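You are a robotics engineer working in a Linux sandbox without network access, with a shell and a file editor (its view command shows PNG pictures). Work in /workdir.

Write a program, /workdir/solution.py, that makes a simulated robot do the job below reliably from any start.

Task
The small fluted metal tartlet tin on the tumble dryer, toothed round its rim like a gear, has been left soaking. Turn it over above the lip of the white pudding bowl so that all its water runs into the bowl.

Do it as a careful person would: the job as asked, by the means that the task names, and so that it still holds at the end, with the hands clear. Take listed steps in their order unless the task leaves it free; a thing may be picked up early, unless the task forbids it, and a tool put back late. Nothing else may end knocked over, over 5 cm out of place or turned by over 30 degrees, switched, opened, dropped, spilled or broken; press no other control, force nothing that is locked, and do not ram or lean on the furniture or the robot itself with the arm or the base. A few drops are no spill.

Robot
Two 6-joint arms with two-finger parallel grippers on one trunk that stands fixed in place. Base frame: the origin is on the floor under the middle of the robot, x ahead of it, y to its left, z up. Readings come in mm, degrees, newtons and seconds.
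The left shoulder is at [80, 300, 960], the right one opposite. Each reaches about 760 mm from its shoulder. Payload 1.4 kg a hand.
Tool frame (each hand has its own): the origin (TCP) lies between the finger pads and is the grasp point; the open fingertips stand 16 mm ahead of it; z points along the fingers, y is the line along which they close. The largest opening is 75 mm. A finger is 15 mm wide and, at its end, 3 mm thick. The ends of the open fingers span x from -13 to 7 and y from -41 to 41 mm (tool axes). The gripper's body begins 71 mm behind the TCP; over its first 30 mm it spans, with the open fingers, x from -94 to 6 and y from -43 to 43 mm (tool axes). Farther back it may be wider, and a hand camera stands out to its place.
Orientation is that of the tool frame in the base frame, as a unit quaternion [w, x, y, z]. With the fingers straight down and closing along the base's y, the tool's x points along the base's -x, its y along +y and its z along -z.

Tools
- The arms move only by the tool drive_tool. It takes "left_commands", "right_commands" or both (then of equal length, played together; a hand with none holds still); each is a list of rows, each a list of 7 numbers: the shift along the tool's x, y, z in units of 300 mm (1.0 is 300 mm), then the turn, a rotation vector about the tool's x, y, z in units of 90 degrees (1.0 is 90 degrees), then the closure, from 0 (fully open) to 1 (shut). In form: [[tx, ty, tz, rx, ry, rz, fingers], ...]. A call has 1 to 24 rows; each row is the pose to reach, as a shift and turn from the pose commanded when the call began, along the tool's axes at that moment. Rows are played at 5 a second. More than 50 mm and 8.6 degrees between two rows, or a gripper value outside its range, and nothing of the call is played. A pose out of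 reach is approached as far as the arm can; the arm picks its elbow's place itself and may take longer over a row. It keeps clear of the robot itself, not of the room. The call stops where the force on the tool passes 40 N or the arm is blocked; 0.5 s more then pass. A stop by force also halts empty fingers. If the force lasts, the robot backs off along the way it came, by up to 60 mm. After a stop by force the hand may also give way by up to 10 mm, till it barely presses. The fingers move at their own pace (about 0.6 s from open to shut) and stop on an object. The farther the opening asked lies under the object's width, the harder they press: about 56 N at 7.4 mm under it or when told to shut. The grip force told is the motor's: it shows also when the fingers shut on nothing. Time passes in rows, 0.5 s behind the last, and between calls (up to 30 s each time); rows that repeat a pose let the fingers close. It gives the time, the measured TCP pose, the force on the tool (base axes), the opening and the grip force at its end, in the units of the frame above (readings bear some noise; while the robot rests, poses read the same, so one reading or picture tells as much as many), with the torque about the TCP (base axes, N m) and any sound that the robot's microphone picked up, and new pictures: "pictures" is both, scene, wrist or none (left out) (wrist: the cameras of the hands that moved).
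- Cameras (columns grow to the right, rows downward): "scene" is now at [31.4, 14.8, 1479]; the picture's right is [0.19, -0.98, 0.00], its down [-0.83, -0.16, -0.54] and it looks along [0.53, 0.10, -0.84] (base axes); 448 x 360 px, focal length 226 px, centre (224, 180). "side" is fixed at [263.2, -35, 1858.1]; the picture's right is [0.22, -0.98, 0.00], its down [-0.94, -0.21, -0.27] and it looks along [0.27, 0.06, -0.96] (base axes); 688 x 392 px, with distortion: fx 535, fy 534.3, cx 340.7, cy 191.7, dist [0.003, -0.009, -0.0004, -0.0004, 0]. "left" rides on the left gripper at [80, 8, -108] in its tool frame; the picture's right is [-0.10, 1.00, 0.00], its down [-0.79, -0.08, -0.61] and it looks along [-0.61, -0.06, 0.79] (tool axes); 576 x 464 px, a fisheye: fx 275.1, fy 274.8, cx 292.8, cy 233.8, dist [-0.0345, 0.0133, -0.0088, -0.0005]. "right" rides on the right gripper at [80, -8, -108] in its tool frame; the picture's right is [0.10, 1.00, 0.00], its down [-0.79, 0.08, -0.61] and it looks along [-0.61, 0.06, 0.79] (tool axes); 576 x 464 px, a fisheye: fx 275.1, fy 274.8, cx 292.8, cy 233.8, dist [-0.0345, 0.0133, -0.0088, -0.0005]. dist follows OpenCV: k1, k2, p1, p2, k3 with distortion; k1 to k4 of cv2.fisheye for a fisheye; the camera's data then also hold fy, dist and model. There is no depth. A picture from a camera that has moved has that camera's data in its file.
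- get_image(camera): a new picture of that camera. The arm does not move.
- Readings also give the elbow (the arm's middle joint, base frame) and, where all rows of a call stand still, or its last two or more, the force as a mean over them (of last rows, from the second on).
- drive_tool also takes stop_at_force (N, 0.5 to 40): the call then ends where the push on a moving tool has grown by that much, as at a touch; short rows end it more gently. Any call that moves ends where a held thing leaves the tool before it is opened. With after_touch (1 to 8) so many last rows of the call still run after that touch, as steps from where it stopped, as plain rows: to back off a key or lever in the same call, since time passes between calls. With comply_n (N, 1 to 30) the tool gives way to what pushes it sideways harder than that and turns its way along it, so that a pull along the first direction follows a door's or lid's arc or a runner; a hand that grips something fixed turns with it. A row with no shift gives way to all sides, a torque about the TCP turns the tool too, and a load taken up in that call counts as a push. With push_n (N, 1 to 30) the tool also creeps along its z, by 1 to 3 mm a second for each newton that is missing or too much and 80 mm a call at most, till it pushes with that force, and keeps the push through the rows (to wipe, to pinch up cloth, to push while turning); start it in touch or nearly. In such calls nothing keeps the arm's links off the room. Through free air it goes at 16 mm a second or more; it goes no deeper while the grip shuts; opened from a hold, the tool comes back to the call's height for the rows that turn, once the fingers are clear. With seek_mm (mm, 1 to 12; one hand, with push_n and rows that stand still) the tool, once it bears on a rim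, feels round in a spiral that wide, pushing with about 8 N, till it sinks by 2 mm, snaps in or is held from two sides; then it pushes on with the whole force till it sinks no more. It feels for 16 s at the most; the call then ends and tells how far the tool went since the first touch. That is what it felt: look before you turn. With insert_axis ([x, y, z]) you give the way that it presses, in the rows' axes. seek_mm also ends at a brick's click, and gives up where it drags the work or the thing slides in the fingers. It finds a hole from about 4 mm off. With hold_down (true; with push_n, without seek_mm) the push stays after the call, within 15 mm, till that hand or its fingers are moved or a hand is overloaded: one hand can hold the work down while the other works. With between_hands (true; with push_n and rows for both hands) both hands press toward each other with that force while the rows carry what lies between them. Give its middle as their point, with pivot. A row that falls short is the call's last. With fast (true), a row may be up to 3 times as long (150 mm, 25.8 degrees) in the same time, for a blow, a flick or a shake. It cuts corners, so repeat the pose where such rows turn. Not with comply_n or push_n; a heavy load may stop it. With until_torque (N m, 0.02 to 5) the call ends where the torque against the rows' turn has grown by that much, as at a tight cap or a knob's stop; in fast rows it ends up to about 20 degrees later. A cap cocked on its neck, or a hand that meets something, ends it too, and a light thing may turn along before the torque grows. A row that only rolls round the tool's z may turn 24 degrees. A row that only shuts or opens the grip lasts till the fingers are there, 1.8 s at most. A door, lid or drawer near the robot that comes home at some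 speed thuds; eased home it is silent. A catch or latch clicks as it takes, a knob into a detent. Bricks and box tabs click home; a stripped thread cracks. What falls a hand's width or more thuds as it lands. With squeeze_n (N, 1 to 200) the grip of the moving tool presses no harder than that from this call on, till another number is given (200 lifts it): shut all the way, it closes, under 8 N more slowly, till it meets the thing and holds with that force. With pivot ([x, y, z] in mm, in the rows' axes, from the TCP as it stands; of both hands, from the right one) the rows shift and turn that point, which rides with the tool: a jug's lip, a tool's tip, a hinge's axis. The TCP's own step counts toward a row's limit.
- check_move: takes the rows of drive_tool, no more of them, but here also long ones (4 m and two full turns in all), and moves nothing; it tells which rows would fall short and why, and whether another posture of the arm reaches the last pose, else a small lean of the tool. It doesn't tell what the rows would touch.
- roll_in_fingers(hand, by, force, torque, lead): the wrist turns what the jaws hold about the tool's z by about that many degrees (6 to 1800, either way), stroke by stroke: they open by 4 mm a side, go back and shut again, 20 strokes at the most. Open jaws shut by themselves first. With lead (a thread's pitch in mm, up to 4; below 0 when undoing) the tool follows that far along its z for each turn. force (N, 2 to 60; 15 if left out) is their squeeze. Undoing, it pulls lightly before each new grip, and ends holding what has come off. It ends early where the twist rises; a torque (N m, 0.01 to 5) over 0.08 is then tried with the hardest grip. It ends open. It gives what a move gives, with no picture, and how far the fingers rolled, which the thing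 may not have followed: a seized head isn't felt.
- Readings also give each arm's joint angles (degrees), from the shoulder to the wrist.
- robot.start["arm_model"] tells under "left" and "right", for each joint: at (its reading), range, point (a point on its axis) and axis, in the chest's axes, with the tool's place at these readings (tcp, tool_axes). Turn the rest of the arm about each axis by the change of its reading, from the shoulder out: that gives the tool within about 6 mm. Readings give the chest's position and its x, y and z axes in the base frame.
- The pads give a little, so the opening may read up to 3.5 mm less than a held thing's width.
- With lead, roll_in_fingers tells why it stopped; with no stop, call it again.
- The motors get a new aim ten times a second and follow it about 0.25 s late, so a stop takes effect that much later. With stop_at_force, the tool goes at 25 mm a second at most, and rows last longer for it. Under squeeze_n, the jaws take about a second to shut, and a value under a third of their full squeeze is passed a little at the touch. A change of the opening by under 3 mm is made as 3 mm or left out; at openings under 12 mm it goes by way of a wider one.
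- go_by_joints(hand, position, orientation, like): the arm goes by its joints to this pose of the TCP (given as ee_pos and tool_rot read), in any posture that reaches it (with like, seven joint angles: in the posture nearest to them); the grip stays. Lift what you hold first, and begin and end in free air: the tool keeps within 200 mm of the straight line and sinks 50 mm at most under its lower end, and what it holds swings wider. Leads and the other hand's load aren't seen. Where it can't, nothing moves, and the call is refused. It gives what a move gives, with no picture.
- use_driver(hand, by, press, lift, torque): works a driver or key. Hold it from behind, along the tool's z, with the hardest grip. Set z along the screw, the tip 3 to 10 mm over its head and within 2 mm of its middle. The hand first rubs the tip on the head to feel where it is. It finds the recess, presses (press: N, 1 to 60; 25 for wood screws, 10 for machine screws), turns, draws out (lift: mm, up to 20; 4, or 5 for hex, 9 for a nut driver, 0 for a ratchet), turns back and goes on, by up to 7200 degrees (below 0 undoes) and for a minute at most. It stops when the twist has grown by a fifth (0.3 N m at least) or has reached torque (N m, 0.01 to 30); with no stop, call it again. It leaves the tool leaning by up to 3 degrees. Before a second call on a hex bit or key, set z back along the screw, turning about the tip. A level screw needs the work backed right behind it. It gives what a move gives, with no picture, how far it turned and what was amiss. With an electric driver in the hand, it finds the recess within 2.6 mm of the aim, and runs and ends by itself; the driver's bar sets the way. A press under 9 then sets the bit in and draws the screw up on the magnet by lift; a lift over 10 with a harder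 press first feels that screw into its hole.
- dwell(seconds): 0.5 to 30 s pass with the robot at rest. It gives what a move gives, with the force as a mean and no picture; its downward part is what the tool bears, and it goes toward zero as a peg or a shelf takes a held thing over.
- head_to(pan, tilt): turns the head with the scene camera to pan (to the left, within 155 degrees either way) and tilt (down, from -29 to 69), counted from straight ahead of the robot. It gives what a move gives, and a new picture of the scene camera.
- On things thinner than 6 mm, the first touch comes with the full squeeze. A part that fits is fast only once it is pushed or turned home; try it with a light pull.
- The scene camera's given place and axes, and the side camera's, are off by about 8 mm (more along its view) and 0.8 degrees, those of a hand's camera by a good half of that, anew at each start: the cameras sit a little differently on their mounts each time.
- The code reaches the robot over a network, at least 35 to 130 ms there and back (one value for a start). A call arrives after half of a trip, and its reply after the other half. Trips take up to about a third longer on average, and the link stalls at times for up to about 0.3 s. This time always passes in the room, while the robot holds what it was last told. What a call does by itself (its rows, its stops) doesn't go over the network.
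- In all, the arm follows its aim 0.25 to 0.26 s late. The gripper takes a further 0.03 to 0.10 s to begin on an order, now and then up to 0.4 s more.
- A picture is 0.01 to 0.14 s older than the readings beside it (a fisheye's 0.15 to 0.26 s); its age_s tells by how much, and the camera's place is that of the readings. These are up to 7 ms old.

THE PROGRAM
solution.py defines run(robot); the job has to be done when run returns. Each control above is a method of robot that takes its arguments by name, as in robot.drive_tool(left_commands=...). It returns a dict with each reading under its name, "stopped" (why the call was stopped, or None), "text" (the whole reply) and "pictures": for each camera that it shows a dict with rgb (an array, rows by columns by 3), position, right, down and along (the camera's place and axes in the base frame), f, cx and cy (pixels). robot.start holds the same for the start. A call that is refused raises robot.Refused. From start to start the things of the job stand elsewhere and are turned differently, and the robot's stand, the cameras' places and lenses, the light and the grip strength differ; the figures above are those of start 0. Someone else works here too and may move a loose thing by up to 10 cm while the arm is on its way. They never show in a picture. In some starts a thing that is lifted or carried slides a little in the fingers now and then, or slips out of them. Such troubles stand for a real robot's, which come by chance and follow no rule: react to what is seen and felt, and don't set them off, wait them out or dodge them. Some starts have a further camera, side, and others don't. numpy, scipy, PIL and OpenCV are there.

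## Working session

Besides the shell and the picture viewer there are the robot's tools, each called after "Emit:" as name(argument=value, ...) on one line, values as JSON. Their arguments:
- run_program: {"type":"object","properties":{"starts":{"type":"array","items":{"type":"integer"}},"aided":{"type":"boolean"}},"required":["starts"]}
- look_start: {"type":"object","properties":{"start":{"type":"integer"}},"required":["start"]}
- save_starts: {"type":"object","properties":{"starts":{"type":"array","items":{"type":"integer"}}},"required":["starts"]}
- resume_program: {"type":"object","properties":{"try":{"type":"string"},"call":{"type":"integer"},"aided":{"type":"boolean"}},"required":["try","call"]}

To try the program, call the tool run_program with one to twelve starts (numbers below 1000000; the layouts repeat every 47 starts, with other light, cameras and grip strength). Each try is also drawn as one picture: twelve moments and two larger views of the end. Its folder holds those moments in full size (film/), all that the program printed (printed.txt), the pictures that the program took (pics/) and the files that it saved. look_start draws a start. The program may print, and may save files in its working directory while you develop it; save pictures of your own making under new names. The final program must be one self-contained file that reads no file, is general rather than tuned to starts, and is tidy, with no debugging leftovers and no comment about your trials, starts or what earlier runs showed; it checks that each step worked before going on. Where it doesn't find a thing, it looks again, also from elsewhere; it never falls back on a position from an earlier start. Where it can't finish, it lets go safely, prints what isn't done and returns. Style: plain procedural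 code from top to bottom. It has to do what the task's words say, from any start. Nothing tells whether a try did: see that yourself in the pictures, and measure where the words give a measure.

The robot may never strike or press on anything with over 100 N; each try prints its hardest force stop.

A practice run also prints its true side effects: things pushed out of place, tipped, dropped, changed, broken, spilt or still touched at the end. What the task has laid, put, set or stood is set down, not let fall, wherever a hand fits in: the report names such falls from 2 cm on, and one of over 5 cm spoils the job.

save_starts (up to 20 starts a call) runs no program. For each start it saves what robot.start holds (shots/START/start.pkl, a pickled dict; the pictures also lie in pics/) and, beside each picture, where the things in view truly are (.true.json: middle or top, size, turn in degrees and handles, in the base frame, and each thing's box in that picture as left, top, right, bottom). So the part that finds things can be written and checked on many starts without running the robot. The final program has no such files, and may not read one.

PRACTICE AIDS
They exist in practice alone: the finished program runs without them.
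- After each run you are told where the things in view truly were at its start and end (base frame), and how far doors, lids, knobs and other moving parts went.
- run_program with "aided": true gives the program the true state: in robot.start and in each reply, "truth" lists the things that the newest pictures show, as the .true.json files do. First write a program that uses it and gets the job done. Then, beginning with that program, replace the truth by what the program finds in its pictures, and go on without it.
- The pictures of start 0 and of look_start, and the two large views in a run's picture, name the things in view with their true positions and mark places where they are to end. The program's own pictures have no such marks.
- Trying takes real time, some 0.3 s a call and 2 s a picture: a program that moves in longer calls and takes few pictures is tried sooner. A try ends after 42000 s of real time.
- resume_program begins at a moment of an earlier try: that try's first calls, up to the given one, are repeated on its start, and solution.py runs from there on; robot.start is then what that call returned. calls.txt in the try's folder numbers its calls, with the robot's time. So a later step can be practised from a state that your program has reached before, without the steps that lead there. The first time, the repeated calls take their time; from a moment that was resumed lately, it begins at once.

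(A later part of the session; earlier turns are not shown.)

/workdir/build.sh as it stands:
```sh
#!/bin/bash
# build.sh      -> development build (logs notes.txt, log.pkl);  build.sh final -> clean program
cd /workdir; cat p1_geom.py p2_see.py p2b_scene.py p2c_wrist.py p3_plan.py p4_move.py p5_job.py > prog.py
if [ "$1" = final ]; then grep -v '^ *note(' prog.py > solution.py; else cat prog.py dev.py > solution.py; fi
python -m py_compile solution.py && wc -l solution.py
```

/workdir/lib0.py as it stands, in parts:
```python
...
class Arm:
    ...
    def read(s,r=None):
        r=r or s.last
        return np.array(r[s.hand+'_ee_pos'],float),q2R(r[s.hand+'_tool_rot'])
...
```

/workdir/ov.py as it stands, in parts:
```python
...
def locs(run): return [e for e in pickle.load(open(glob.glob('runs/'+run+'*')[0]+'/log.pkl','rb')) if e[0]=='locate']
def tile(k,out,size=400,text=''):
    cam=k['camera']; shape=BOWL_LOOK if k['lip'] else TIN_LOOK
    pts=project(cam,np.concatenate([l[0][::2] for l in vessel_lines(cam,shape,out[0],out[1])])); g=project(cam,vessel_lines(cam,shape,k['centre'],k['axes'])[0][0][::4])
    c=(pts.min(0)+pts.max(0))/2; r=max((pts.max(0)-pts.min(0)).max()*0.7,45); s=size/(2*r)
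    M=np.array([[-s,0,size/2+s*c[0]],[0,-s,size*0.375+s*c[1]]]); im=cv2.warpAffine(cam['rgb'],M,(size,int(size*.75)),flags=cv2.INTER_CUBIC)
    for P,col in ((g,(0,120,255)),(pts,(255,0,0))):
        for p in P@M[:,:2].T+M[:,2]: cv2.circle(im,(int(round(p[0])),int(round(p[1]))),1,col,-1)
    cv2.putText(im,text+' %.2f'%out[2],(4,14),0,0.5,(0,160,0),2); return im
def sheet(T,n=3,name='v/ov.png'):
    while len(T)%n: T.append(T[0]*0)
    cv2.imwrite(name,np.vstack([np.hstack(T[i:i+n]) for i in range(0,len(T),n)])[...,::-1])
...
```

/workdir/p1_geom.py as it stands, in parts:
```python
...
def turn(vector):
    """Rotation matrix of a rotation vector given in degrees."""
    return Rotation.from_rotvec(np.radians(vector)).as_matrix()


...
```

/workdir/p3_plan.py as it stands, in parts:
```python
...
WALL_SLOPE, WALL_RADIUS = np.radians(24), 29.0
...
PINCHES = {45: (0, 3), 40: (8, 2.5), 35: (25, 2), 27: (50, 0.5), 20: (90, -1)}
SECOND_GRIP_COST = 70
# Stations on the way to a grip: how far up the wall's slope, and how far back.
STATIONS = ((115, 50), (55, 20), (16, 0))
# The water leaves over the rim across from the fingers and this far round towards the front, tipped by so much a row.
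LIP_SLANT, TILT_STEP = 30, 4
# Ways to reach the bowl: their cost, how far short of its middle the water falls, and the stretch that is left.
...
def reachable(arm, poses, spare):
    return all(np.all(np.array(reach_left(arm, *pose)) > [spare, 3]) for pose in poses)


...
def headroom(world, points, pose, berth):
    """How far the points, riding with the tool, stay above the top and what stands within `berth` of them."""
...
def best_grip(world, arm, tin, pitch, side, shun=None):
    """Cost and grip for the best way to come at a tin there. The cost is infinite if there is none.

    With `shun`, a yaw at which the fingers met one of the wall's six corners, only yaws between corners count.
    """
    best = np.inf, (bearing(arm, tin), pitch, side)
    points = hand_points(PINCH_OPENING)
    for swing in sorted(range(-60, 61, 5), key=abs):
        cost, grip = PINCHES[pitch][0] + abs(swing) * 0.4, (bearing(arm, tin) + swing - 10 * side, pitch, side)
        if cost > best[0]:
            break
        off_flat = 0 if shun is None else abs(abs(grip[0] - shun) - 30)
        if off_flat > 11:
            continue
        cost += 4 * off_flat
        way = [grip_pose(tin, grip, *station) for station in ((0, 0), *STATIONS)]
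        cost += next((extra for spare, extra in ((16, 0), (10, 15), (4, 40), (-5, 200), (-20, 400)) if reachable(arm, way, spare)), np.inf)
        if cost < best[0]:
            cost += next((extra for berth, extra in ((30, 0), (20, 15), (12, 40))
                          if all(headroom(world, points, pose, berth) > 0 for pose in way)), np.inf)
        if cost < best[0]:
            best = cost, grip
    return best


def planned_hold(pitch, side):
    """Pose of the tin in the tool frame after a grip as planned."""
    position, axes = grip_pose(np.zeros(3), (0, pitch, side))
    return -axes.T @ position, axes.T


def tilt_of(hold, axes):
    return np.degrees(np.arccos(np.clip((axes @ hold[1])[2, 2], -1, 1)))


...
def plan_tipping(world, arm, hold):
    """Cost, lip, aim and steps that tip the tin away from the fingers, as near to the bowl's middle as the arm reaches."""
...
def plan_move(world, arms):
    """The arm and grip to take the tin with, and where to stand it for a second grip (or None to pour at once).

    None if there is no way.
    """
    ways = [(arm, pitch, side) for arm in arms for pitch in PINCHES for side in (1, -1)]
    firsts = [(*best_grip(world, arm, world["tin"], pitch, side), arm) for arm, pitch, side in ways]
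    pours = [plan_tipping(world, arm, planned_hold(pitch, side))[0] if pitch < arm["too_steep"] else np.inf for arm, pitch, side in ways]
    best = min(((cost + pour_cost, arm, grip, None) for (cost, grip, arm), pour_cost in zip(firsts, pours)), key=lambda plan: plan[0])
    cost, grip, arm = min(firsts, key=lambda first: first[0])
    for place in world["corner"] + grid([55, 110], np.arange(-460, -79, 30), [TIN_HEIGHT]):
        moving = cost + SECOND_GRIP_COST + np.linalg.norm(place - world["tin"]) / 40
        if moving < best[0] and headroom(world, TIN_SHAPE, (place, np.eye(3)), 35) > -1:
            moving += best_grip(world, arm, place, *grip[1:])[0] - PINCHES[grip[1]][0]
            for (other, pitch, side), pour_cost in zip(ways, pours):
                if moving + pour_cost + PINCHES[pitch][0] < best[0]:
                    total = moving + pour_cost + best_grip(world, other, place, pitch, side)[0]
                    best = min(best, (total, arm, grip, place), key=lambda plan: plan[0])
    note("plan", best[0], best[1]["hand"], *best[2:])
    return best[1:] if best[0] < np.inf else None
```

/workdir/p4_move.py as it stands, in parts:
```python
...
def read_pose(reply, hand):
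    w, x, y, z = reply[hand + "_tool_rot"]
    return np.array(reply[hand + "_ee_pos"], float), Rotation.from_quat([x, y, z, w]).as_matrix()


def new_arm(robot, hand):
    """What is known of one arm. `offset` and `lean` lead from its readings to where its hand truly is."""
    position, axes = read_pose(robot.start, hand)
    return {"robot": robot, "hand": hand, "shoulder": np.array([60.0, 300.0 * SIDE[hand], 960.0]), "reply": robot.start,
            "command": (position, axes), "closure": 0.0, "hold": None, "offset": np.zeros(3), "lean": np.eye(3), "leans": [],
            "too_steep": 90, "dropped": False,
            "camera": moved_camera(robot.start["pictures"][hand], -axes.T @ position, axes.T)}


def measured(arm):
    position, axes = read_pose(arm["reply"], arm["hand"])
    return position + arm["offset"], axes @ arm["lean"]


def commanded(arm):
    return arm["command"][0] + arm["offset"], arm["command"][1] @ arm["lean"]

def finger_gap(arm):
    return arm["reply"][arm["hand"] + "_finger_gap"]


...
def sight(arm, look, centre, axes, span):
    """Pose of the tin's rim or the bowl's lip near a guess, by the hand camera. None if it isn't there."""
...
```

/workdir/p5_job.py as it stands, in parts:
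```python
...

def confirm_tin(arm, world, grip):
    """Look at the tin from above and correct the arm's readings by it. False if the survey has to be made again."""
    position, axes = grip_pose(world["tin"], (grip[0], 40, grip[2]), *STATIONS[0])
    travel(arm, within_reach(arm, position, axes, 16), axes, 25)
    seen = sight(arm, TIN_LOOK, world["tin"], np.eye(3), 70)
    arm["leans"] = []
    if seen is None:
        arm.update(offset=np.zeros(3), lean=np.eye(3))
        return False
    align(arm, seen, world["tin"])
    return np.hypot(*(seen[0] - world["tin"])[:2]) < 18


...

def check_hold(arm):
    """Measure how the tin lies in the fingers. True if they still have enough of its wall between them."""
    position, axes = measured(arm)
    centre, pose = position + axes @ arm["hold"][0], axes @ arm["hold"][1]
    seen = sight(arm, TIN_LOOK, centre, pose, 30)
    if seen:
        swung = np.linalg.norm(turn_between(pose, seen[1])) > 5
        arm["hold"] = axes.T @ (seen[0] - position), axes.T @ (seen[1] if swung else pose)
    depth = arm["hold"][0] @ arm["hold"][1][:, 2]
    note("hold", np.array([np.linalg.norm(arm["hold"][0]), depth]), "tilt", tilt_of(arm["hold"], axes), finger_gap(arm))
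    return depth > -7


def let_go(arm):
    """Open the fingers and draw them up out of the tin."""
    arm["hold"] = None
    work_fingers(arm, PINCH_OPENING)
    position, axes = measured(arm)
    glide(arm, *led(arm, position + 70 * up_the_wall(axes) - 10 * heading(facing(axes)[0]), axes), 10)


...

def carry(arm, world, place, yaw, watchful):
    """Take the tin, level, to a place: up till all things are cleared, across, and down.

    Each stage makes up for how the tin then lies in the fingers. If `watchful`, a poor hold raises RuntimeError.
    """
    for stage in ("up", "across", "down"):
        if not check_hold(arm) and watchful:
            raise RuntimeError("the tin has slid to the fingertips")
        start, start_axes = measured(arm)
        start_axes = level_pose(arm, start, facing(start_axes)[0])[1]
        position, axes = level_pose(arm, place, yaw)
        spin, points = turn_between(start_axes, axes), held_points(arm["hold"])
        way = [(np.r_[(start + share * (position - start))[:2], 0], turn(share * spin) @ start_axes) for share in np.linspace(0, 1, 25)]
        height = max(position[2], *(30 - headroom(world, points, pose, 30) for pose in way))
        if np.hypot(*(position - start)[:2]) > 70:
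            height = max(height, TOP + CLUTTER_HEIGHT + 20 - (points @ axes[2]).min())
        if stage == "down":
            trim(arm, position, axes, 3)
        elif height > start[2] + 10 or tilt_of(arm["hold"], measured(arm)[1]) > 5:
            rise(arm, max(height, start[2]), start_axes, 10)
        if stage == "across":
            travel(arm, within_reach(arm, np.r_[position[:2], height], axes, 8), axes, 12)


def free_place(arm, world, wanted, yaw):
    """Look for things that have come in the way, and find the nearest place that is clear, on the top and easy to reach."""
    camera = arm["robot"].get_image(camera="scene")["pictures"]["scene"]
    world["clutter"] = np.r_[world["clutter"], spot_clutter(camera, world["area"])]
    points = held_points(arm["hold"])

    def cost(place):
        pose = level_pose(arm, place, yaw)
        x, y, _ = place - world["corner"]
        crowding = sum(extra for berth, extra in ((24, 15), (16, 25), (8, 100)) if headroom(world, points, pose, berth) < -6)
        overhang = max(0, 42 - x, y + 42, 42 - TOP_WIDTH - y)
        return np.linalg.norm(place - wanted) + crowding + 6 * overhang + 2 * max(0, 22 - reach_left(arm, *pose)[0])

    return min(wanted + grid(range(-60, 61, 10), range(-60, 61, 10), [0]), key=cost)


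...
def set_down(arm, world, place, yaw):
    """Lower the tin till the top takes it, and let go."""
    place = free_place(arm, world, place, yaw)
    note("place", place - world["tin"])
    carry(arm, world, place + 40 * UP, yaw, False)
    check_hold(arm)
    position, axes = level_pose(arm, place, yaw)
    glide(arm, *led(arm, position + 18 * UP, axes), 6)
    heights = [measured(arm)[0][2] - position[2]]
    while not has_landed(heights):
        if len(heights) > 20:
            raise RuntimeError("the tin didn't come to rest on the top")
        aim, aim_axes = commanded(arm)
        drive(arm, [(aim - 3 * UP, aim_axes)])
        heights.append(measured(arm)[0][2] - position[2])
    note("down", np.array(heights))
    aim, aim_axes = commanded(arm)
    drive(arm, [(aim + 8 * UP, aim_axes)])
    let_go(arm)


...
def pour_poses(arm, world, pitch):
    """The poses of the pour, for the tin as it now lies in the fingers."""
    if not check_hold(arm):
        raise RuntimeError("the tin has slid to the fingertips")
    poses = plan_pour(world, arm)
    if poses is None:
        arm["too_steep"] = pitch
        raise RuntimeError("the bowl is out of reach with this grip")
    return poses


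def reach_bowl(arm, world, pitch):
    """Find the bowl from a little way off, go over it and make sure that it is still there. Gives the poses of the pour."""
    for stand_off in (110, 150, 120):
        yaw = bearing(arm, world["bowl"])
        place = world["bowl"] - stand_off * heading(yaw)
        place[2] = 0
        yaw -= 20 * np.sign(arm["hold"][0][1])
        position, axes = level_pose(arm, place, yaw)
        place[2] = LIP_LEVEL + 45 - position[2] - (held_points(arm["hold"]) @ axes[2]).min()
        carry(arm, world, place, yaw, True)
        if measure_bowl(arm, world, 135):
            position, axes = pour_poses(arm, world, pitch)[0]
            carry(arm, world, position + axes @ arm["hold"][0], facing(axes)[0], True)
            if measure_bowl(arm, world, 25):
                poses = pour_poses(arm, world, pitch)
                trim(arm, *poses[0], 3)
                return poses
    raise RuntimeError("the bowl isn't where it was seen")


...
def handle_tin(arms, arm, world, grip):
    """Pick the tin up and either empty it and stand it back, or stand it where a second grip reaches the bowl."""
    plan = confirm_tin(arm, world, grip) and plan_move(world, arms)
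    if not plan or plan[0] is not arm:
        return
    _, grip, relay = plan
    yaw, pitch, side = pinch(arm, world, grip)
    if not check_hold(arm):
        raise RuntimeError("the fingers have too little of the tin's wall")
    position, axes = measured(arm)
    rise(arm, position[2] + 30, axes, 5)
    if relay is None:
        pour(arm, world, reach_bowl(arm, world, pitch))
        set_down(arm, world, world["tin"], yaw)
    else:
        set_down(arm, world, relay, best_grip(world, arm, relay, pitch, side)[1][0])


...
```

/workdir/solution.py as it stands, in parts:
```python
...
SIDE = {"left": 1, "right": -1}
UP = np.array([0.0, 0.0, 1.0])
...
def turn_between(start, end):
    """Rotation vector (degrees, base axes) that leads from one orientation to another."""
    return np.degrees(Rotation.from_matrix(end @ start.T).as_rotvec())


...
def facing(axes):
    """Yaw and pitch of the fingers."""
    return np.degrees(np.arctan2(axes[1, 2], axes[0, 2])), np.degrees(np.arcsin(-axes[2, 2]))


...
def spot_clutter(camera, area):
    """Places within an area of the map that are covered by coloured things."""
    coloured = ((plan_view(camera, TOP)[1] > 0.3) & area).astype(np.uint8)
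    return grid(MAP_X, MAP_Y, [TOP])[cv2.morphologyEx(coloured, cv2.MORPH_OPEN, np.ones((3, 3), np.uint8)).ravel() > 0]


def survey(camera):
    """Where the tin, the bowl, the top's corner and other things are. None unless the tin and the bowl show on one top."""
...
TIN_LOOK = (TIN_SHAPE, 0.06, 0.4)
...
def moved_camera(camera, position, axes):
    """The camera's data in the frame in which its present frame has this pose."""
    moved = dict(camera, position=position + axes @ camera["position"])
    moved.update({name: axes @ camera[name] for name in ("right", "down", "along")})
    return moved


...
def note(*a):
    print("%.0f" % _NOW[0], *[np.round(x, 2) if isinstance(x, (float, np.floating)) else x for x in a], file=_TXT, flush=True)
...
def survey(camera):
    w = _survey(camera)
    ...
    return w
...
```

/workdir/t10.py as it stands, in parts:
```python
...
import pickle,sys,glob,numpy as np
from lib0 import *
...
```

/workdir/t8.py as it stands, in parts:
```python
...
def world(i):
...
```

View /workdir/v/m.png

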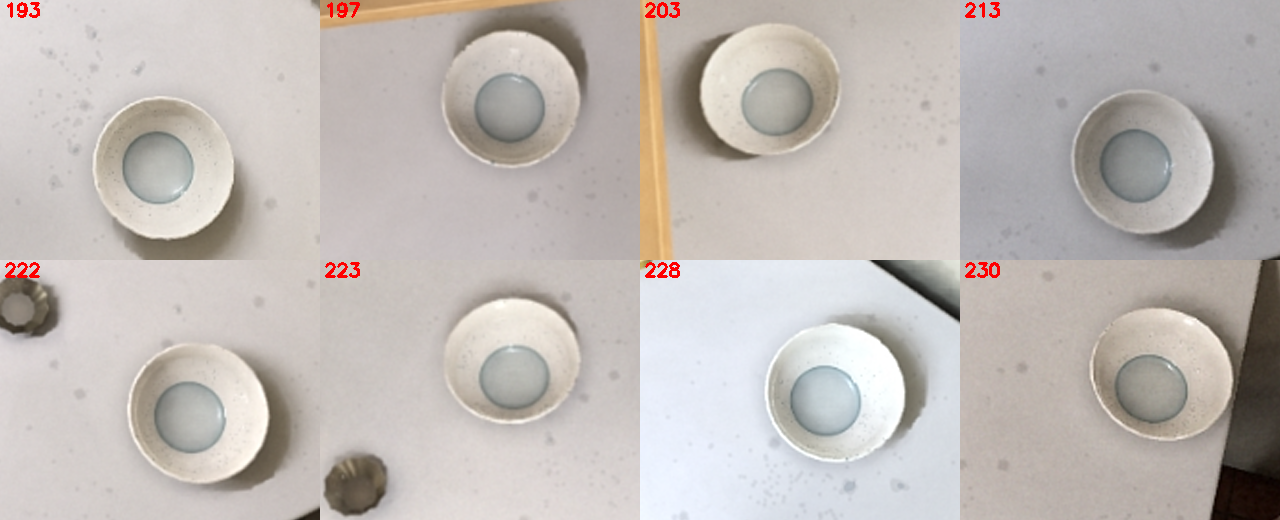

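```bash
cd /workdir && python t10.py 02[1-4] | cut -c1-700; awk '$1>=112 && $1<160' runs/034_start228/notes.txt | cut -c1-110
```

```text
runs/021_start103
56l handl [ 5. 15.  6.] g8.4 t5 | 62l handl [ 9. 16.  6.] g8.4 t1 | 69l handl [ 4. 16.  7.] g8.1 t3 | 121r handl [29.  8. 15.] g1.8 t3 | 131r handl [31. 13. 14.] g1.8 t2 | 134r handl [32. 17. 14.] g1.8 t3 | 146r handl [36. 15. 16.] g1.8 t14 | 147r handl [36. 20. 14.] g1.8 t29 | 149r handl [37. 23. 13.] g1.8 t44 | 151r handl [35. 27. 13.] g1.8 t59 | 153r handl [34. 31. 12.] g1.8 t74 | 154r handl [30. 35. 10.] g1.8 t86 | 156r handl [27. 38. 11.] g1.8 t94 | 160r handl [21. 38. 13.] g1.8 t124 | 161r handl [16. 38. 12.] g1.8 t137 | 168r handl [28. 37. 10.] g1.8 t88 | 173r handl [37. 27. 13.] g1.8 t44 | 177r handl [34. 16. 14.] g1.8 t2 | 182r handl [31. 12. 16.] g1.8 t4 | 186r handl [30.  8. 16.] 
runs/021_start114
42r handl [17. -0. 28.] g7.2 t3 | 67r handl [ 9.  1. 32.] g1.8 t2 | 79r handl [10.  7. 31.] g1.8 t2 | 83r handl [16. 14. 31.] g1.8 t1 | 89r handl [18. 16. 29.] g1.8 t1 | 98r handl [20. 22. 28.] g1.8 t27 | 100r handl [21. 26. 29.] g1.8 t41 | 101r handl [22. 30. 29.] g1.8 t56 | 103r handl [22. 35. 30.] g1.8 t71 | 105r handl [19. 39. 31.] g1.8 t84 | 107r handl [16. 41. 31.] g1.8 t92 | 108r handl [12. 42. 32.] g1.8 t105 | 110r handl [ 4. 43. 32.] g1.8 t118 | 112r handl [-1. 42. 34.] g1.8 t127 | 119r handl [17. 41. 30.] g1.8 t86 | 123r handl [21. 29. 28.] g1.8 t42 | 128r handl [19. 17. 30.] g1.8 t2 | 133r handl [ 9.  7. 31.] g1.8 t1 | 138r handl [ 8.  0. 32.] g1.8 t2
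runs/021_start115
54l handl [10. 18. 23.] g2.3 t1 | 66l handl [16. 22. 24.] g2.3 t1 | 78l handl [16. 19. 25.] g2.2 t4 | 81l handl [16. 22. 25.] g2.2 t10 | 83l handl [15. 26. 24.] g2.2 t24 | 85l handl [15. 29. 25.] g2.2 t39 | 88l handl [11. 34. 25.] g2.2 t69 | 92l handl [ 7. 35. 26.] g2.2 t92 | 94l handl [ 3. 35. 27.] g2.2 t103 | 96l handl [-1. 33. 27.] g2.2 t117 | 104l handl [ 6. 37. 25.] g2.2 t84 | 109l handl [14. 31. 24.] g2.2 t40 | 113l handl [17. 20. 25.] g2.0 t4 | 118l handl [11. 19. 25.] g2.0 t4
runs/022_start108
28r handl [ 8. 19. 13.] g6.5 t1 | 48r handl [ 9. 19. 17.] g7.7 t4 | 68r handl [ 9. 20. 15.] g1.7 t3 | 72r handl [12. 19. 18.] g1.7 t2 | 79r handl [12. 22. 16.] g1.7 t1 | 93r handl [ 9. 20. 16.] g1.7 t14 | 102r handl [12. 19. 18.] g1.7 t87 | 107r handl [14. 22. 18.] g1.7 t121 | 116r handl [ 9. 21. 17.] g1.7 t89 | 121r handl [13. 22. 16.] g1.7 t44 | 132r handl [16. 20. 18.] g1.7 t4
runs/022_start167
48r handl [13. 17. 23.] g7.3 t4 | 66r handl [11. 18. 19.] g1.9 t5 | 73r handl [15. 19. 18.] g1.9 t3 | 89r handl [11. 19. 19.] g1.9 t13 | 95r handl [12. 20. 16.] g1.9 t58 | 100r handl [10. 18. 14.] g1.9 t95 | 112r handl [ 9. 22. 13.] g1.9 t87 | 117r handl [11. 23. 16.] g1.6 t44 | 121r handl [14. 20. 18.] g1.6 t1 | 126r handl [12. 18. 19.] g1.6 t2
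runs/022_start168
44l handl [12. 22. 17.] g1.7 t2 | 62l handl [14. 23. 19.] g1.7 t2 | 76l handl [16. 25. 16.] g1.7 t86 | 81l handl [14. 28. 15.] g1.7 t129 | 82l handl [10. 27. 15.] g1.7 t142 | 94l handl [14. 27. 17.] g1.7 t44 | 98l handl [15. 23. 20.] g1.7 t4 | 103l handl [11. 21. 18.] g1.7 t3
runs/022_start169
36l handl [ 5. 18. 11.] g7.4 t3 | 55l handl [ 3. 20. 11.] g1.6 t1 | 79l handl [ 2. 14. 15.] g1.6 t16 | 82l handl [ 6. 12. 17.] g1.6 t47 | 86l handl [10.  9. 14.] g1.6 t78 | 90l handl [12.  6. 13.] g1.6 t100 | 92l handl [15.  5. 11.] g1.6 t113 | 94l handl [18.  7. 10.] g1.6 t127 | 102l handl [ 9.  9. 13.] g1.6 t93 | 107l handl [ 5. 15. 14.] g1.6 t48 | 111l handl [ 3. 18. 13.] g1.6 t2 | 123l handl [ 4. 20. 11.] g1.6 t1
runs/022_start170
31r handl [ 8. 22. 12.] g7.6 t3 | 48r handl [10. 21. 11.] g5.0 t3 | 67r handl [ 8. 21. 11.] g6.7 t2 | 77r handl [ 9. 22. 12.] g1.7 t2 | 87r handl [ 7. 18. 13.] g1.7 t15 | 94r handl [11. 14. 13.] g1.7 t76 | 96r handl [12. 11. 12.] g1.7 t89 | 101r handl [15.  9. 11.] g1.7 t126 | 109r handl [ 9. 14. 11.] g1.7 t91 | 114r handl [12. 20. 15.] g1.7 t46 | 124r handl [15. 22. 16.] g1.7 t4
runs/022_start171
57l handl [13. 20. 20.] g1.8 t0 | 67l handl [18. 21. 19.] g1.8 t1 | 82l handl [18. 24. 22.] g1.8 t30 | 86l handl [16. 28. 22.] g1.8 t60 | 88l handl [14. 30. 23.] g1.8 t76 | 91l handl [11. 30. 24.] g1.8 t96 | 95l handl [ 5. 29. 25.] g1.8 t120 | 104l handl [10. 32. 23.] g1.8 t90 | 108l handl [16. 28. 21.] g1.8 t45 | 112l handl [18. 21. 21.] g1.8 t2 | 117l handl [14. 19. 21.] g1.8 t1
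runs/022_start172
32l handl [ 10. -18.  12.] g2.0 t2 | 46l handl [ 14. -19.  14.] g2.0 t3 | 79l handl [ 11. -16.  12.] g1.6 t144 | 86l handl [ 11. -21.  13.] g1.6 t94 | 91l handl [ 13. -23.  14.] g1.6 t48 | 95l handl [ 16. -20.  15.] g1.6 t3 | 102l handl [ 13. -20.  12.] g1.6 t2
runs/022_start173
31r handl [12.  8. 23.] g7.5 t4 | 52r handl [10.  9. 24.] g1.7 t2 | 63r handl [13. 13. 22.] g1.7 t2 | 75r handl [14. 16. 20.] g1.7 t2 | 83r handl [17. 19. 21.] g1.7 t44 | 87r handl [17. 23. 22.] g1.7 t74 | 90r handl [15. 27. 23.] g1.7 t97 | 94r handl [10. 30. 23.] g1.7 t127 | 95r handl [ 6. 30. 24.] g1.7 t138 | 103r handl [13. 27. 22.] g1.7 t89 | 107r handl [16. 22. 20.] g1.7 t45 | 112r handl [14. 16. 22.] g1.7 t3 | 116r handl [11. 12. 22.] g1.7 t2 | 122r handl [10.  8. 25.] g1.7 t3
runs/023_start114
41r handl [17. -2. 29.] g7.0 t4 | 68r handl [ 9. -1. 33.] g7.4 t6 | 87r handl [15. -1. 26.] g1.8 t1 | 99r handl [15.  7. 32.] g1.8 t2 | 104r handl [20. 15. 36.] g1.8 t3 | 111r handl [23. 17. 35.] g1.8 t2 | 120r handl [25. 23. 34.] g1.8 t29 | 122r handl [27. 26. 35.] g1.8 t43 | 123r handl [27. 31. 35.] g1.8 t58 | 125r handl [27. 35. 35.] g1.8 t74 | 127r handl [24. 39. 36.] g1.8 t85 | 129r handl [21. 42. 37.] g1.8 t94 | 130r handl [15. 43. 38.] g1.8 t105 | 132r handl [ 8. 44. 39.] g1.8 t118 | 134r handl [ 3. 42. 39.] g1.8 t128 | 141r handl [22. 43. 36.] g1.8 t88 | 145r handl [25. 29. 34.] g1.8 t44 | 150r handl [24. 17. 35.] g1.8 t2 | 155r handl [17.  7. 35.] g1.8 t3 | 160r handl [19. -0. 32.] 
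runs/024_start167
44r handl [13. 17. 19.] g7.8 t5 | 62r handl [16. 17. 19.] g5.7 t3 | 82r handl [14. 18. 19.] g7.3 t1 | 95r handl [15. 20. 15.] g7.3 t2 | 106r handl [12. 20. 17.] g7.0 t32 | 113r handl [12. 20. 14.] g7.0 t90 | 119r handl [13. 17. 12.] g7.0 t126 | 127r handl [ 9. 21. 12.] g7.0 t93 | 132r handl [11. 22. 16.] g7.0 t48 | 136r handl [15. 20. 17.] g7.0 t3 | 141r handl [13. 18. 20.] g7.0 t3
112 miss [0.8 0.2 0.3]
115 grip 7.5 104.71 (np.float64(-2.3751316478201616), 20, 1)
126 see approach tin d [ 6.2 -0.4 -0. ] turn [-0.4 -0.1 -0. ] 0.94
129 see approach tin d [ 2.   0.4 -0.5] turn [-0.1 -0.1 -0. ] 0.95
131 miss [ 0.3 -0.6  0. ]
134 grip 1.7 94.24 (np.float64(27.066012714353363), 20, 1)
134 see check_hold tin d [19.4  5.2  7.5] turn [-3.8 -5.4  0. ] 0.8
134 hold [42.9  6.5] tilt 6.59 1.7
138 see check_hold tin d [-21.4  -6.9  -8.7] turn [1.9 4.6 0. ] 0.94
138 hold [27.6 -0.7] tilt 6.54 1.7
141 see check_hold tin d [-3.4  0.1  1.4] turn [0.6 0.  0. ] 0.99
141 hold [27.3  0.8] tilt 0.58 1.7
148 see check_hold tin d [ 3.6 -0.4 -1.3] turn [ 1.8  4.4 -0. ] 0.97
148 hold [27.6 -0.5] tilt 0.38 1.7
148 see measure_bowl lip d [-13.3  -8.8   1.4] turn [-0.3 -0.5 -0. ] 0.81
148 see check_hold tin d [ 0.  -0.  -0.1] turn [ 2.   4.5 -0. ] 0.97
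148 hold [27.6 -0.6] tilt 0.38 1.7
148 see check_hold tin d [-3.   0.3  0.9] turn [ 1.3  1.6 -0. ] 0.97
148 hold [27.3  0.3] tilt 0.38 1.7
148 see check_hold tin d [ 2.8 -0.2 -0.9] turn [ 2.   4.4 -0. ] 0.97
148 hold [27.6 -0.5] tilt 0.38 1.7
155 see check_hold tin d [ 0.2 -0.  -0. ] turn [ 2.   4.6 -0. ] 0.98
155 hold [27.6 -0.6] tilt 0.28 1.7
157 see measure_bowl lip d [1.4 0.  0.4] turn [-0.6 -0.9  0. ] 0.79
157 see check_hold tin d [6.3 1.1 1.8] turn [ 1.5  3.5 -0. ] 0.97
157 hold [30.8  1.3] tilt 0.28 1.7
```

```bash
cd /workdir && cat ov.py; cat tl.py | head -30
```

```text
# overlay of logged locate calls: python ov.py RUN idx idx ...
import pickle,sys,glob
for f in ('p1_geom','p2_see','p2b_scene','p2c_wrist'): exec(open(f+'.py').read())
def locs(run): return [e for e in pickle.load(open(glob.glob('runs/'+run+'*')[0]+'/log.pkl','rb')) if e[0]=='locate']
def tile(k,out,size=400,text=''):
    cam=k['camera']; shape=BOWL_LOOK if k['lip'] else TIN_LOOK
    pts=project(cam,np.concatenate([l[0][::2] for l in vessel_lines(cam,shape,out[0],out[1])])); g=project(cam,vessel_lines(cam,shape,k['centre'],k['axes'])[0][0][::4])
    c=(pts.min(0)+pts.max(0))/2; r=max((pts.max(0)-pts.min(0)).max()*0.7,45); s=size/(2*r)
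    M=np.array([[-s,0,size/2+s*c[0]],[0,-s,size*0.375+s*c[1]]]); im=cv2.warpAffine(cam['rgb'],M,(size,int(size*.75)),flags=cv2.INTER_CUBIC)
    for P,col in ((g,(0,120,255)),(pts,(255,0,0))):
        for p in P@M[:,:2].T+M[:,2]: cv2.circle(im,(int(round(p[0])),int(round(p[1]))),1,col,-1)
    cv2.putText(im,text+' %.2f'%out[2],(4,14),0,0.5,(0,160,0),2); return im
def sheet(T,n=3,name='v/ov.png'):
    while len(T)%n: T.append(T[0]*0)
    cv2.imwrite(name,np.vstack([np.hstack(T[i:i+n]) for i in range(0,len(T),n)])[...,::-1])
if __name__=='__main__':
    L=locs(sys.argv[1]); sheet([tile(L[i][2],L[i][3],text=str(i)) for i in map(int,sys.argv[2:])])
import pickle,sys,glob,numpy as np
from lib0 import thing,q2R
np.set_printoptions(precision=0,suppress=True,linewidth=200)
d=glob.glob('runs/'+sys.argv[1]+'*')[0]; L=pickle.load(open(d+'/log.pkl','rb'))
t0,t1=(float(x) for x in sys.argv[2:4]) if len(sys.argv)>3 else (0,1e9)
for n,st,k,r in L:
    if n in('locate','start') or 'left_ee_pos' not in r or not t0<=r['time']<=t1: continue
    h='right' if 'right_commands' in k else 'left' if 'left_commands' in k else None
    if not h: continue
    T=thing(r,'tartlet tin')
    print('%.0f'%r['time'],h[0],'/'.join(s for s in st if s not in('drive','glide')),len(k[h+'_commands']),np.array(r[h+'_ee_pos']),'F',np.array(r[h+'_force']),'g',r[h+'_finger_gap'],*(('tin',np.array(T['centre']),T['tilt'],T['yaw']) if T else ()))
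```

```bash
cd /workdir && cat > t41.py <<'EOF'
from ov import *
import numpy as np
T=[]
for run,want in (('034_start228',lambda e:np.linalg.norm(e[3][0]-e[2]['centre'])>15 and 'check_hold' in e[1]),('034_start193',lambda e:'check_hold' in e[1] and np.linalg.norm(e[3][0]-e[2]['centre'])>3)):
    L=locs(run)
    for i,e in enumerate(L):
        if want(e): T.append(tile(e[2],e[3],text=run[-3:]+' %d'%i))
sheet(T[:9])
EOF
python t41.py
```

```text
(no output)
```

View /workdir/v/ov.png

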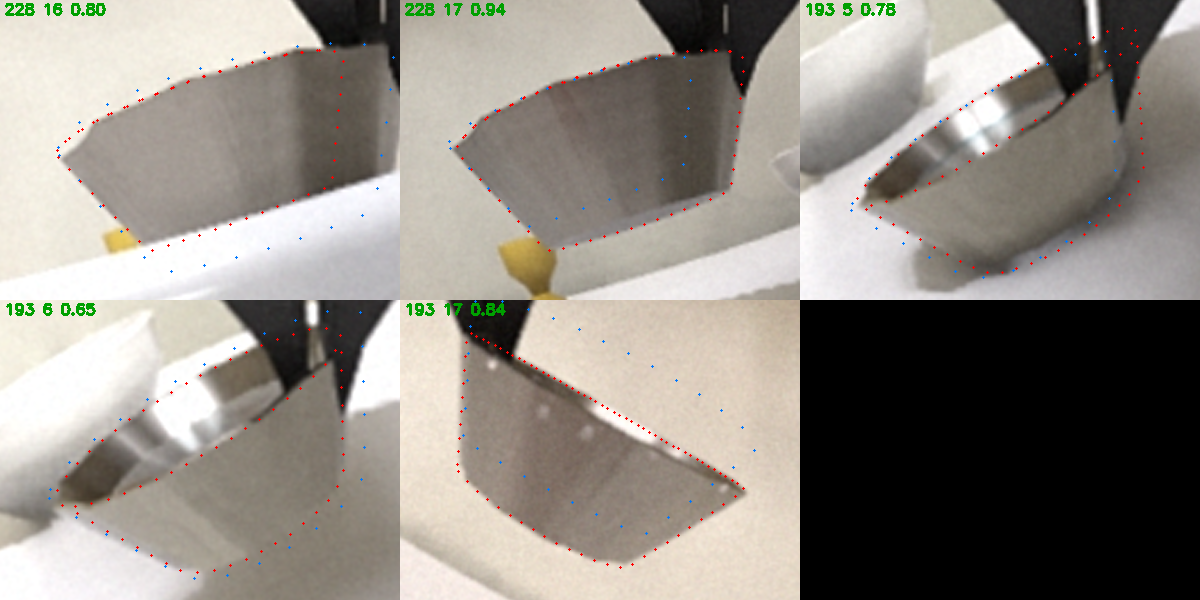

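```bash
cd /workdir && python - <<'EOF'
def sub(f, a, b):
    s = open(f).read()
    assert s.count(a) == 1, (f, a, s.count(a))
    open(f, "w").write(s.replace(a, b))
f="p5_job.py"
s=open(f).read()
i=s.index('def check_hold('); j=s.index('def let_go')
s=s[:i]+'''def measure_hold(arm):
    """Measure how the tin lies in the fingers. A fit that doesn't have its wall between them is passed over."""
    position, axes = measured(arm)
    centre, pose = position + axes @ arm["hold"][0], axes @ arm["hold"][1]
    seen = sight(arm, TIN_LOOK, centre, pose, 30)
    if seen and abs(np.linalg.norm(seen[0] - position) - WALL_RADIUS) < 9:
        swung = np.linalg.norm(turn_between(pose, seen[1])) > 5
        arm["hold"] = axes.T @ (seen[0] - position), axes.T @ (seen[1] if swung else pose)
    note("hold", np.array([np.linalg.norm(arm["hold"][0]), arm["hold"][0] @ arm["hold"][1][:, 2]]), "tilt", tilt_of(arm["hold"], axes), finger_gap(arm))


def check_hold(arm):
    """Measure the hold, and raise RuntimeError if too little of the wall is left in it. From the next grip, less will do."""
    measure_hold(arm)
    if arm["hold"][0] @ arm["hold"][1][:, 2] < arm["least_depth"]:
        arm["least_depth"] = max(arm["least_depth"] - 2, -8.5)
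        raise RuntimeError("the tin has slid to the fingertips")


'''+s[j:]
open(f,'w').write(s)
sub(f,'''def carry(arm, world, place, yaw, watchful):
    """Take the tin, level, to a place: up till all things are cleared, across, and down.

    Each stage makes up for how the tin then lies in the fingers. If `watchful`, a poor hold raises RuntimeError.
    """
    for stage in ("up", "across", "down"):
        if not check_hold(arm) and watchful:
            raise RuntimeError("the tin has slid to the fingertips")
''','''def carry(arm, world, place, yaw, watch):
    """Take the tin, level, to a place: up till all things are cleared, across, and down.

    Before each stage `watch` (measure_hold or check_hold) looks how the tin then lies in the fingers.
    """
    for stage in ("up", "across", "down"):
        watch(arm)
''')
sub(f,'''    carry(arm, world, place + 40 * UP, yaw, False)
    check_hold(arm)
''','''    carry(arm, world, place + 40 * UP, yaw, measure_hold)
    measure_hold(arm)
''')
sub(f,'''    if not check_hold(arm):
        raise RuntimeError("the tin has slid to the fingertips")
    poses''','''    check_hold(arm)
    poses''')
sub(f,"carry(arm, world, place, yaw, True)","carry(arm, world, place, yaw, check_hold)")
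sub(f,"facing(axes)[0], True)","facing(axes)[0], check_hold)")
sub(f,'''    if not check_hold(arm):
        raise RuntimeError("the fingers have too little of the tin's wall")
''','''    check_hold(arm)
''')
sub(f,'''    """Look for things that have come in the way, and find the nearest place that is clear, on the top and easy to reach."""
    camera = arm["robot"].get_image(camera="scene")["pictures"]["scene"]
    world["clutter"] = np.r_[world["clutter"], spot_clutter(camera, world["area"])]
''','''    """The place nearest to the wanted one that is clear of other things, well on the top and easy to reach."""
    look_for_clutter(arm["robot"], world)
''')
sub(f,'''def confirm_tin(''','''def look_for_clutter(robot, world):
    """Add things that have come in the way since the survey."""
    camera = robot.get_image(camera="scene")["pictures"]["scene"]
    world["clutter"] = np.r_[world["clutter"], spot_clutter(camera, world["area"])]


def confirm_tin(''')
sub(f,'''    plan = confirm_tin(arm, world, grip) and plan_move(world, arms)
    if not plan''','''    if not confirm_tin(arm, world, grip):
        return
    look_for_clutter(arm["robot"], world)
    plan = plan_move(world, arms)
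    if not plan''')
s=open("p4_move.py").read()
i=s.index('def new_arm('); j=s.index('def measured')
s=s[:i]+'''def new_arm(robot, hand):
    """What is known of one arm."""
    position, axes = read_pose(robot.start, hand)
    return {
        "robot": robot, "hand": hand, "shoulder": np.array([60.0, 300.0 * SIDE[hand], 960.0]),
        "reply": robot.start, "command": (position, axes), "closure": 0.0,
        "camera": moved_camera(robot.start["pictures"][hand], -axes.T @ position, axes.T),  # in the tool frame
        "offset": np.zeros(3), "lean": np.eye(3), "leans": [],  # from the readings to where the hand truly is
        "hold": None,  # pose of the held tin in the tool frame
        "least_depth": -4.5,  # how far under the rim the TCP has to stay
        "too_steep": 90,  # pitch from which on a grip doesn't reach the bowl
        "dropped": False,
    }


'''+s[j:]
open("p4_move.py","w").write(s)
sub("p3_plan.py","With `shun`, a yaw at which the fingers met one of the wall's six corners, only yaws between corners count.",
    "With `shun`, a yaw at which the fingers shut on a corner of the fluted wall, only yaws about 30 degrees off it count.")
EOF
./build.sh; awk 'length>130{print FILENAME":"FNR": "length}' p[1-5]*.py | tr '\n' ' '; python -m pyflakes solution.py 2>&1 | head
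```

```text
1004 solution.py
p3_plan.py:113: 139 p3_plan.py:189: 137 p3_plan.py:190: 134 p5_job.py:62: 152 p5_job.py:117: 136 
python3.13: No module named pyflakes
```

```bash
cd /workdir && python - <<'EOF'
def sub(f, a, b):
    s = open(f).read()
    assert s.count(a) == 1, (f, a, s.count(a))
    open(f, "w").write(s.replace(a, b))
sub("p3_plan.py",'''        cost += next((extra for spare, extra in ((16, 0), (10, 15), (4, 40), (-5, 200), (-20, 400)) if reachable(arm, way, spare)), np.inf)
        if cost < best[0]:
            cost += next((extra for berth, extra in ((30, 0), (20, 15), (12, 40))
                          if all(headroom(world, points, pose, berth) > 0 for pose in way)), np.inf)
''','''        cost += next((extra for extra, spare in GRIP_REACHES if reachable(arm, way, spare)), np.inf)
        if cost < best[0]:
            cost += next((extra for extra, berth in GRIP_BERTHS
                          if all(headroom(world, points, pose, berth) > 0 for pose in way)), np.inf)
''')
sub("p3_plan.py",'''SECOND_GRIP_COST = 70
''','''SECOND_GRIP_COST = 70
# What a grip costs by the stretch that the arm has left, and by the berth that the hand gives to other things.
GRIP_REACHES = ((0, 16), (15, 10), (40, 4), (200, -5), (400, -20))
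GRIP_BERTHS = ((0, 30), (15, 20), (40, 12))
''')
sub("p3_plan.py",'''    pours = [plan_tipping(world, arm, planned_hold(pitch, side))[0] if pitch < arm["too_steep"] else np.inf for arm, pitch, side in ways]
    best = min(((cost + pour_cost, arm, grip, None) for (cost, grip, arm), pour_cost in zip(firsts, pours)), key=lambda plan: plan[0])
''','''    pours = [plan_tipping(world, arm, planned_hold(pitch, side))[0] if pitch < arm["too_steep"] else np.inf
             for arm, pitch, side in ways]
    at_once = [(cost + pour_cost, arm, grip, None) for (cost, grip, arm), pour_cost in zip(firsts, pours)]
    best = min(at_once, key=lambda plan: plan[0])
''')
sub("p5_job.py",'''        way = [(np.r_[(start + share * (position - start))[:2], 0], turn(share * spin) @ start_axes) for share in np.linspace(0, 1, 25)]
''','''        way = [((start + share * (position - start)) * [1, 1, 0], turn(share * spin) @ start_axes)
               for share in np.linspace(0, 1, 25)]
''')
EOF
./build.sh
```

```text
1010 solution.py
```

Emit:
run_program(starts=[188,189,190,191,192,194,195,196,198,199,200,201], aided=false)

```text
start 188: the program ran to its end; ended at 142 s after 100 calls; force stops 0; side effects: none; picture: runs/035_start188/film.png
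truly, at the start (base frame, mm): tartlet tin middle [557.0, 162.0, 863.0], turned 11.0 degrees; pudding bowl middle [554.0, 2.0, 880.0], turned 164.0 degrees; washing machine start button middle [414.0, 295.0, 760.0], slid to -0.0 (shut 0.0, open 2.0); tumble dryer start button middle [394.0, -335.0, 760.0], slid to -0.0 (shut 0.0, open 2.0); tumble dryer power button middle [394.0, -230.0, 760.0], slid to -0.0 (shut 0.0, open 2.0); washing machine power button middle [414.0, 400.0, 760.0], slid to -0.0 (shut 0.0, open 2.0); tumble dryer water tank middle [468.0, 108.0, 768.0], slid to 0.0 (shut 0.0, open 200.0); tumble dryer program dial middle [386.0, -75.0, 776.0], turned to -0.0 degrees (shut 0.0, open 315.0); washing machine program dial middle [406.0, 555.0, 776.0], turned to -0.0 degrees (shut 0.0, open 315.0); sock middle [669.0, 398.0, 855.0], its own corners (two of the hem, then the upper outer ends) [[526.0, 527.0, 859.0], [603.0, 336.0, 852.0], [850.0, 313.0, 853.0], [849.0, 393.0, 855.0]], the middle of its top edge [621.0, 418.0, 852.0], 100% lying open; egg cup middle [720.0, 150.0, 877.0], turned -180.0 degrees
truly, at the end (base frame, mm): tartlet tin middle [566.0, 159.0, 863.0], turned 10.0 degrees; pudding bowl middle [554.0, 2.0, 880.0], turned 164.0 degrees; tumble dryer start button middle [394.0, -335.0, 760.0], slid to -0.0 (shut 0.0, open 2.0); washing machine program dial middle [406.0, 555.0, 776.0], turned to -0.0 degrees (shut 0.0, open 315.0); tumble dryer power button middle [394.0, -230.0, 760.0], slid to -0.0 (shut 0.0, open 2.0); sock middle [669.0, 398.0, 855.0], its own corners (two of the hem, then the upper outer ends) [[526.0, 527.0, 859.0], [603.0, 336.0, 852.0], [850.0, 313.0, 853.0], [849.0, 393.0, 855.0]], the middle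 of its top edge [621.0, 418.0, 852.0], 100% lying open; tumble dryer water tank middle [468.0, 108.0, 768.0], slid to 0.0 (shut 0.0, open 200.0); tumble dryer program dial middle [386.0, -75.0, 776.0], turned to -0.0 degrees (shut 0.0, open 315.0); sock middle [669.0, 668.0, 855.0], its own corners (two of the hem, then the upper outer ends) [[526.0, 797.0, 859.0], [603.0, 606.0, 852.0], [850.0, 583.0, 853.0], [849.0, 663.0, 855.0]], the middle of its top edge [621.0, 688.0, 852.0], 100% lying open
truly, parts that move: washing machine start button slides from 0 (shut) to 2 (open) mm: -0 at the start, -0 to -0 on the way, -0 at the end; tumble dryer start button slides from 0 (shut) to 2 (open) mm: -0 at the start, -0 to -0 on the way, -0 at the end; tumble dryer power button slides from 0 (shut) to 2 (open) mm: -0 at the start, -0 to -0 on the way, -0 at the end; washing machine power button slides from 0 (shut) to 2 (open) mm: -0 at the start, -0 to -0 on the way, -0 at the end; tumble dryer water tank slides from 0 (shut) to 200 (open) mm: 0 at the start, 0 to 0 on the way, 0 at the end; tumble dryer program dial turns from 0 (shut) to 315 (open) degrees: -0 at the start, -0 to -0 on the way, -0 at the end; washing machine program dial turns from 0 (shut) to 315 (open) degrees: -0 at the start, -0 to -0 on the way, -0 at the end; washing machine soap drawer slides from 0 (shut) to 200 (open) mm: 0 at the start, 0 to 0 on the way, 0 at the end
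Trouble: the tin isn't where it was seen
Done: the water is in the bowl, and the empty tin stands on the dryer.

start 189: the program ran to its end; ended at 150 s after 106 calls; force stops 0; side effects: none; picture: runs/035_start189/film.png
truly, at the start (base frame, mm): tartlet tin middle [391.0, 120.0, 863.0], turned 174.0 degrees; pudding bowl middle [539.0, -125.0, 880.0], turned -12.0 degrees; washing machine start button middle [364.0, 345.0, 760.0], slid to -0.0 (shut 0.0, open 2.0); tumble dryer start button middle [344.0, -285.0, 760.0], slid to -0.0 (shut 0.0, open 2.0); tumble dryer power button middle [344.0, -180.0, 760.0], slid to -0.0 (shut 0.0, open 2.0); tumble dryer water tank middle [418.0, 158.0, 768.0], slid to 0.0 (shut 0.0, open 200.0); washing machine power button middle [364.0, 450.0, 760.0], slid to -0.0 (shut 0.0, open 2.0); egg cup middle [582.0, 150.0, 877.0], turned -180.0 degrees; sock middle [619.0, 448.0, 855.0], its own corners (two of the hem, then the upper outer ends) [[476.0, 577.0, 859.0], [553.0, 386.0, 852.0], [800.0, 363.0, 853.0], [799.0, 443.0, 855.0]], the middle of its top edge [571.0, 468.0, 852.0], 100% lying open; tumble dryer program dial middle [336.0, -25.0, 776.0], turned to -0.0 degrees (shut 0.0, open 315.0); washing machine program dial middle [356.0, 605.0, 776.0], turned to -0.0 degrees (shut 0.0, open 315.0)
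truly, at the end (base frame, mm): tartlet tin middle [413.0, 125.0, 863.0], turned 160.0 degrees; pudding bowl middle [539.0, -125.0, 880.0], turned -12.0 degrees; sock middle [619.0, 448.0, 855.0], its own corners (two of the hem, then the upper outer ends) [[476.0, 577.0, 859.0], [553.0, 386.0, 852.0], [800.0, 363.0, 853.0], [799.0, 443.0, 855.0]], the middle of its top edge [571.0, 468.0, 852.0], 100% lying open; egg cup middle [582.0, 150.0, 877.0], turned -180.0 degrees; washing machine program dial middle [356.0, 605.0, 776.0], turned to -0.0 degrees (shut 0.0, open 315.0); tumble dryer water tank middle [418.0, 158.0, 768.0], slid to 0.0 (shut 0.0, open 200.0); sock middle [619.0, 718.0, 855.0], its own corners (two of the hem, then the upper outer ends) [[476.0, 847.0, 859.0], [553.0, 656.0, 852.0], [800.0, 633.0, 853.0], [799.0, 713.0, 855.0]], the middle of its top edge [571.0, 738.0, 852.0], 100% lying open
truly, parts that move: washing machine start button slides from 0 (shut) to 2 (open) mm: -0 at the start, -0 to -0 on the way, -0 at the end; tumble dryer start button slides from 0 (shut) to 2 (open) mm: -0 at the start, -0 to -0 on the way, -0 at the end; tumble dryer power button slides from 0 (shut) to 2 (open) mm: -0 at the start, -0 to -0 on the way, -0 at the end; tumble dryer water tank slides from 0 (shut) to 200 (open) mm: 0 at the start, 0 to 0 on the way, 0 at the end; washing machine power button slides from 0 (shut) to 2 (open) mm: -0 at the start, -0 to -0 on the way, -0 at the end; tumble dryer program dial turns from 0 (shut) to 315 (open) degrees: -0 at the start, -0 to -0 on the way, -0 at the end; washing machine program dial turns from 0 (shut) to 315 (open) degrees: -0 at the start, -0 to -0 on the way, -0 at the end
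Done: the water is in the bowl, and the empty tin stands on the dryer.

start 190: the program ran to its end; ended at 182 s after 126 calls; force stops 0; side effects: none; picture: runs/035_start190/film.png
truly, at the start (base frame, mm): tartlet tin middle [699.0, 111.0, 863.0], turned -90.0 degrees; pudding bowl middle [628.0, -83.0, 880.0], turned -10.0 degrees; tumble dryer start button middle [394.0, -335.0, 760.0], slid to -0.0 (shut 0.0, open 2.0); washing machine start button middle [414.0, 295.0, 760.0], slid to -0.0 (shut 0.0, open 2.0); tumble dryer power button middle [394.0, -230.0, 760.0], slid to -0.0 (shut 0.0, open 2.0); washing machine power button middle [414.0, 400.0, 760.0], slid to -0.0 (shut 0.0, open 2.0); tumble dryer water tank middle [468.0, 108.0, 768.0], slid to 0.0 (shut 0.0, open 200.0); tumble dryer program dial middle [386.0, -75.0, 776.0], turned to -0.0 degrees (shut 0.0, open 315.0); washing machine program dial middle [406.0, 555.0, 776.0], turned to -0.0 degrees (shut 0.0, open 315.0); sock middle [669.0, 398.0, 855.0], its own corners (two of the hem, then the upper outer ends) [[526.0, 527.0, 859.0], [603.0, 336.0, 852.0], [850.0, 313.0, 853.0], [849.0, 393.0, 855.0]], the middle of its top edge [621.0, 418.0, 852.0], 100% lying open
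truly, at the end (base frame, mm): tartlet tin middle [711.0, 107.0, 863.0], turned -108.0 degrees; pudding bowl middle [628.0, -83.0, 880.0], turned -10.0 degrees; tumble dryer start button middle [394.0, -335.0, 760.0], slid to -0.0 (shut 0.0, open 2.0); washing machine program dial middle [406.0, 555.0, 776.0], turned to -0.0 degrees (shut 0.0, open 315.0); tumble dryer power button middle [394.0, -230.0, 760.0], slid to -0.0 (shut 0.0, open 2.0); sock middle [669.0, 398.0, 855.0], its own corners (two of the hem, then the upper outer ends) [[526.0, 527.0, 859.0], [603.0, 336.0, 852.0], [850.0, 313.0, 853.0], [849.0, 393.0, 855.0]], the middle of its top edge [621.0, 418.0, 852.0], 100% lying open; tumble dryer water tank middle [468.0, 108.0, 768.0], slid to 0.0 (shut 0.0, open 200.0); tumble dryer program dial middle [386.0, -75.0, 776.0], turned to -0.0 degrees (shut 0.0, open 315.0); sock middle [669.0, 668.0, 855.0], its own corners (two of the hem, then the upper outer ends) [[526.0, 797.0, 859.0], [603.0, 606.0, 852.0], [850.0, 583.0, 853.0], [849.0, 663.0, 855.0]], the middle of its top edge [621.0, 688.0, 852.0], 100% lying open
truly, parts that move: tumble dryer start button slides from 0 (shut) to 2 (open) mm: -0 at the start, -0 to -0 on the way, -0 at the end; washing machine start button slides from 0 (shut) to 2 (open) mm: -0 at the start, -0 to -0 on the way, -0 at the end; tumble dryer power button slides from 0 (shut) to 2 (open) mm: -0 at the start, -0 to -0 on the way, -0 at the end; washing machine power button slides from 0 (shut) to 2 (open) mm: -0 at the start, -0 to -0 on the way, -0 at the end; tumble dryer water tank slides from 0 (shut) to 200 (open) mm: 0 at the start, 0 to 0 on the way, 0 at the end; tumble dryer program dial turns from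 0 (shut) to 315 (open) degrees: -0 at the start, -0 to -0 on the way, -0 at the end; washing machine program dial turns from 0 (shut) to 315 (open) degrees: -0 at the start, -0 to -0 on the way, -0 at the end
Trouble: the tin isn't where it was seen
Done: the water is in the bowl, and the empty tin stands on the dryer.

start 191: the program ran to its end; ended at 156 s after 102 calls; force stops 0; side effects: none; picture: runs/035_start191/film.png
truly, at the start (base frame, mm): tartlet tin middle [501.0, 51.0, 863.0], turned -84.0 degrees; pudding bowl middle [634.0, -288.0, 880.0], turned 165.0 degrees; washing machine start button middle [364.0, 295.0, 760.0], slid to -0.0 (shut 0.0, open 2.0); tumble dryer start button middle [344.0, -335.0, 760.0], slid to -0.0 (shut 0.0, open 2.0); tumble dryer power button middle [344.0, -230.0, 760.0], slid to -0.0 (shut 0.0, open 2.0); washing machine power button middle [364.0, 400.0, 760.0], slid to -0.0 (shut 0.0, open 2.0); tumble dryer water tank middle [418.0, 108.0, 768.0], slid to 0.0 (shut 0.0, open 200.0); sock middle [619.0, 398.0, 855.0], its own corners (two of the hem, then the upper outer ends) [[476.0, 527.0, 859.0], [553.0, 336.0, 852.0], [800.0, 313.0, 853.0], [799.0, 393.0, 855.0]], the middle of its top edge [571.0, 418.0, 852.0], 100% lying open; tumble dryer program dial middle [336.0, -75.0, 776.0], turned to -0.0 degrees (shut 0.0, open 315.0); washing machine program dial middle [356.0, 555.0, 776.0], turned to -0.0 degrees (shut 0.0, open 315.0); egg cup middle [742.0, 100.0, 877.0], turned -180.0 degrees; sock middle [619.0, 668.0, 855.0], its own corners (two of the hem, then the upper outer ends) [[476.0, 797.0, 859.0], [553.0, 606.0, 852.0], [800.0, 583.0, 853.0], [799.0, 663.0, 855.0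]], the middle of its top edge [571.0, 688.0, 852.0], 100% lying open
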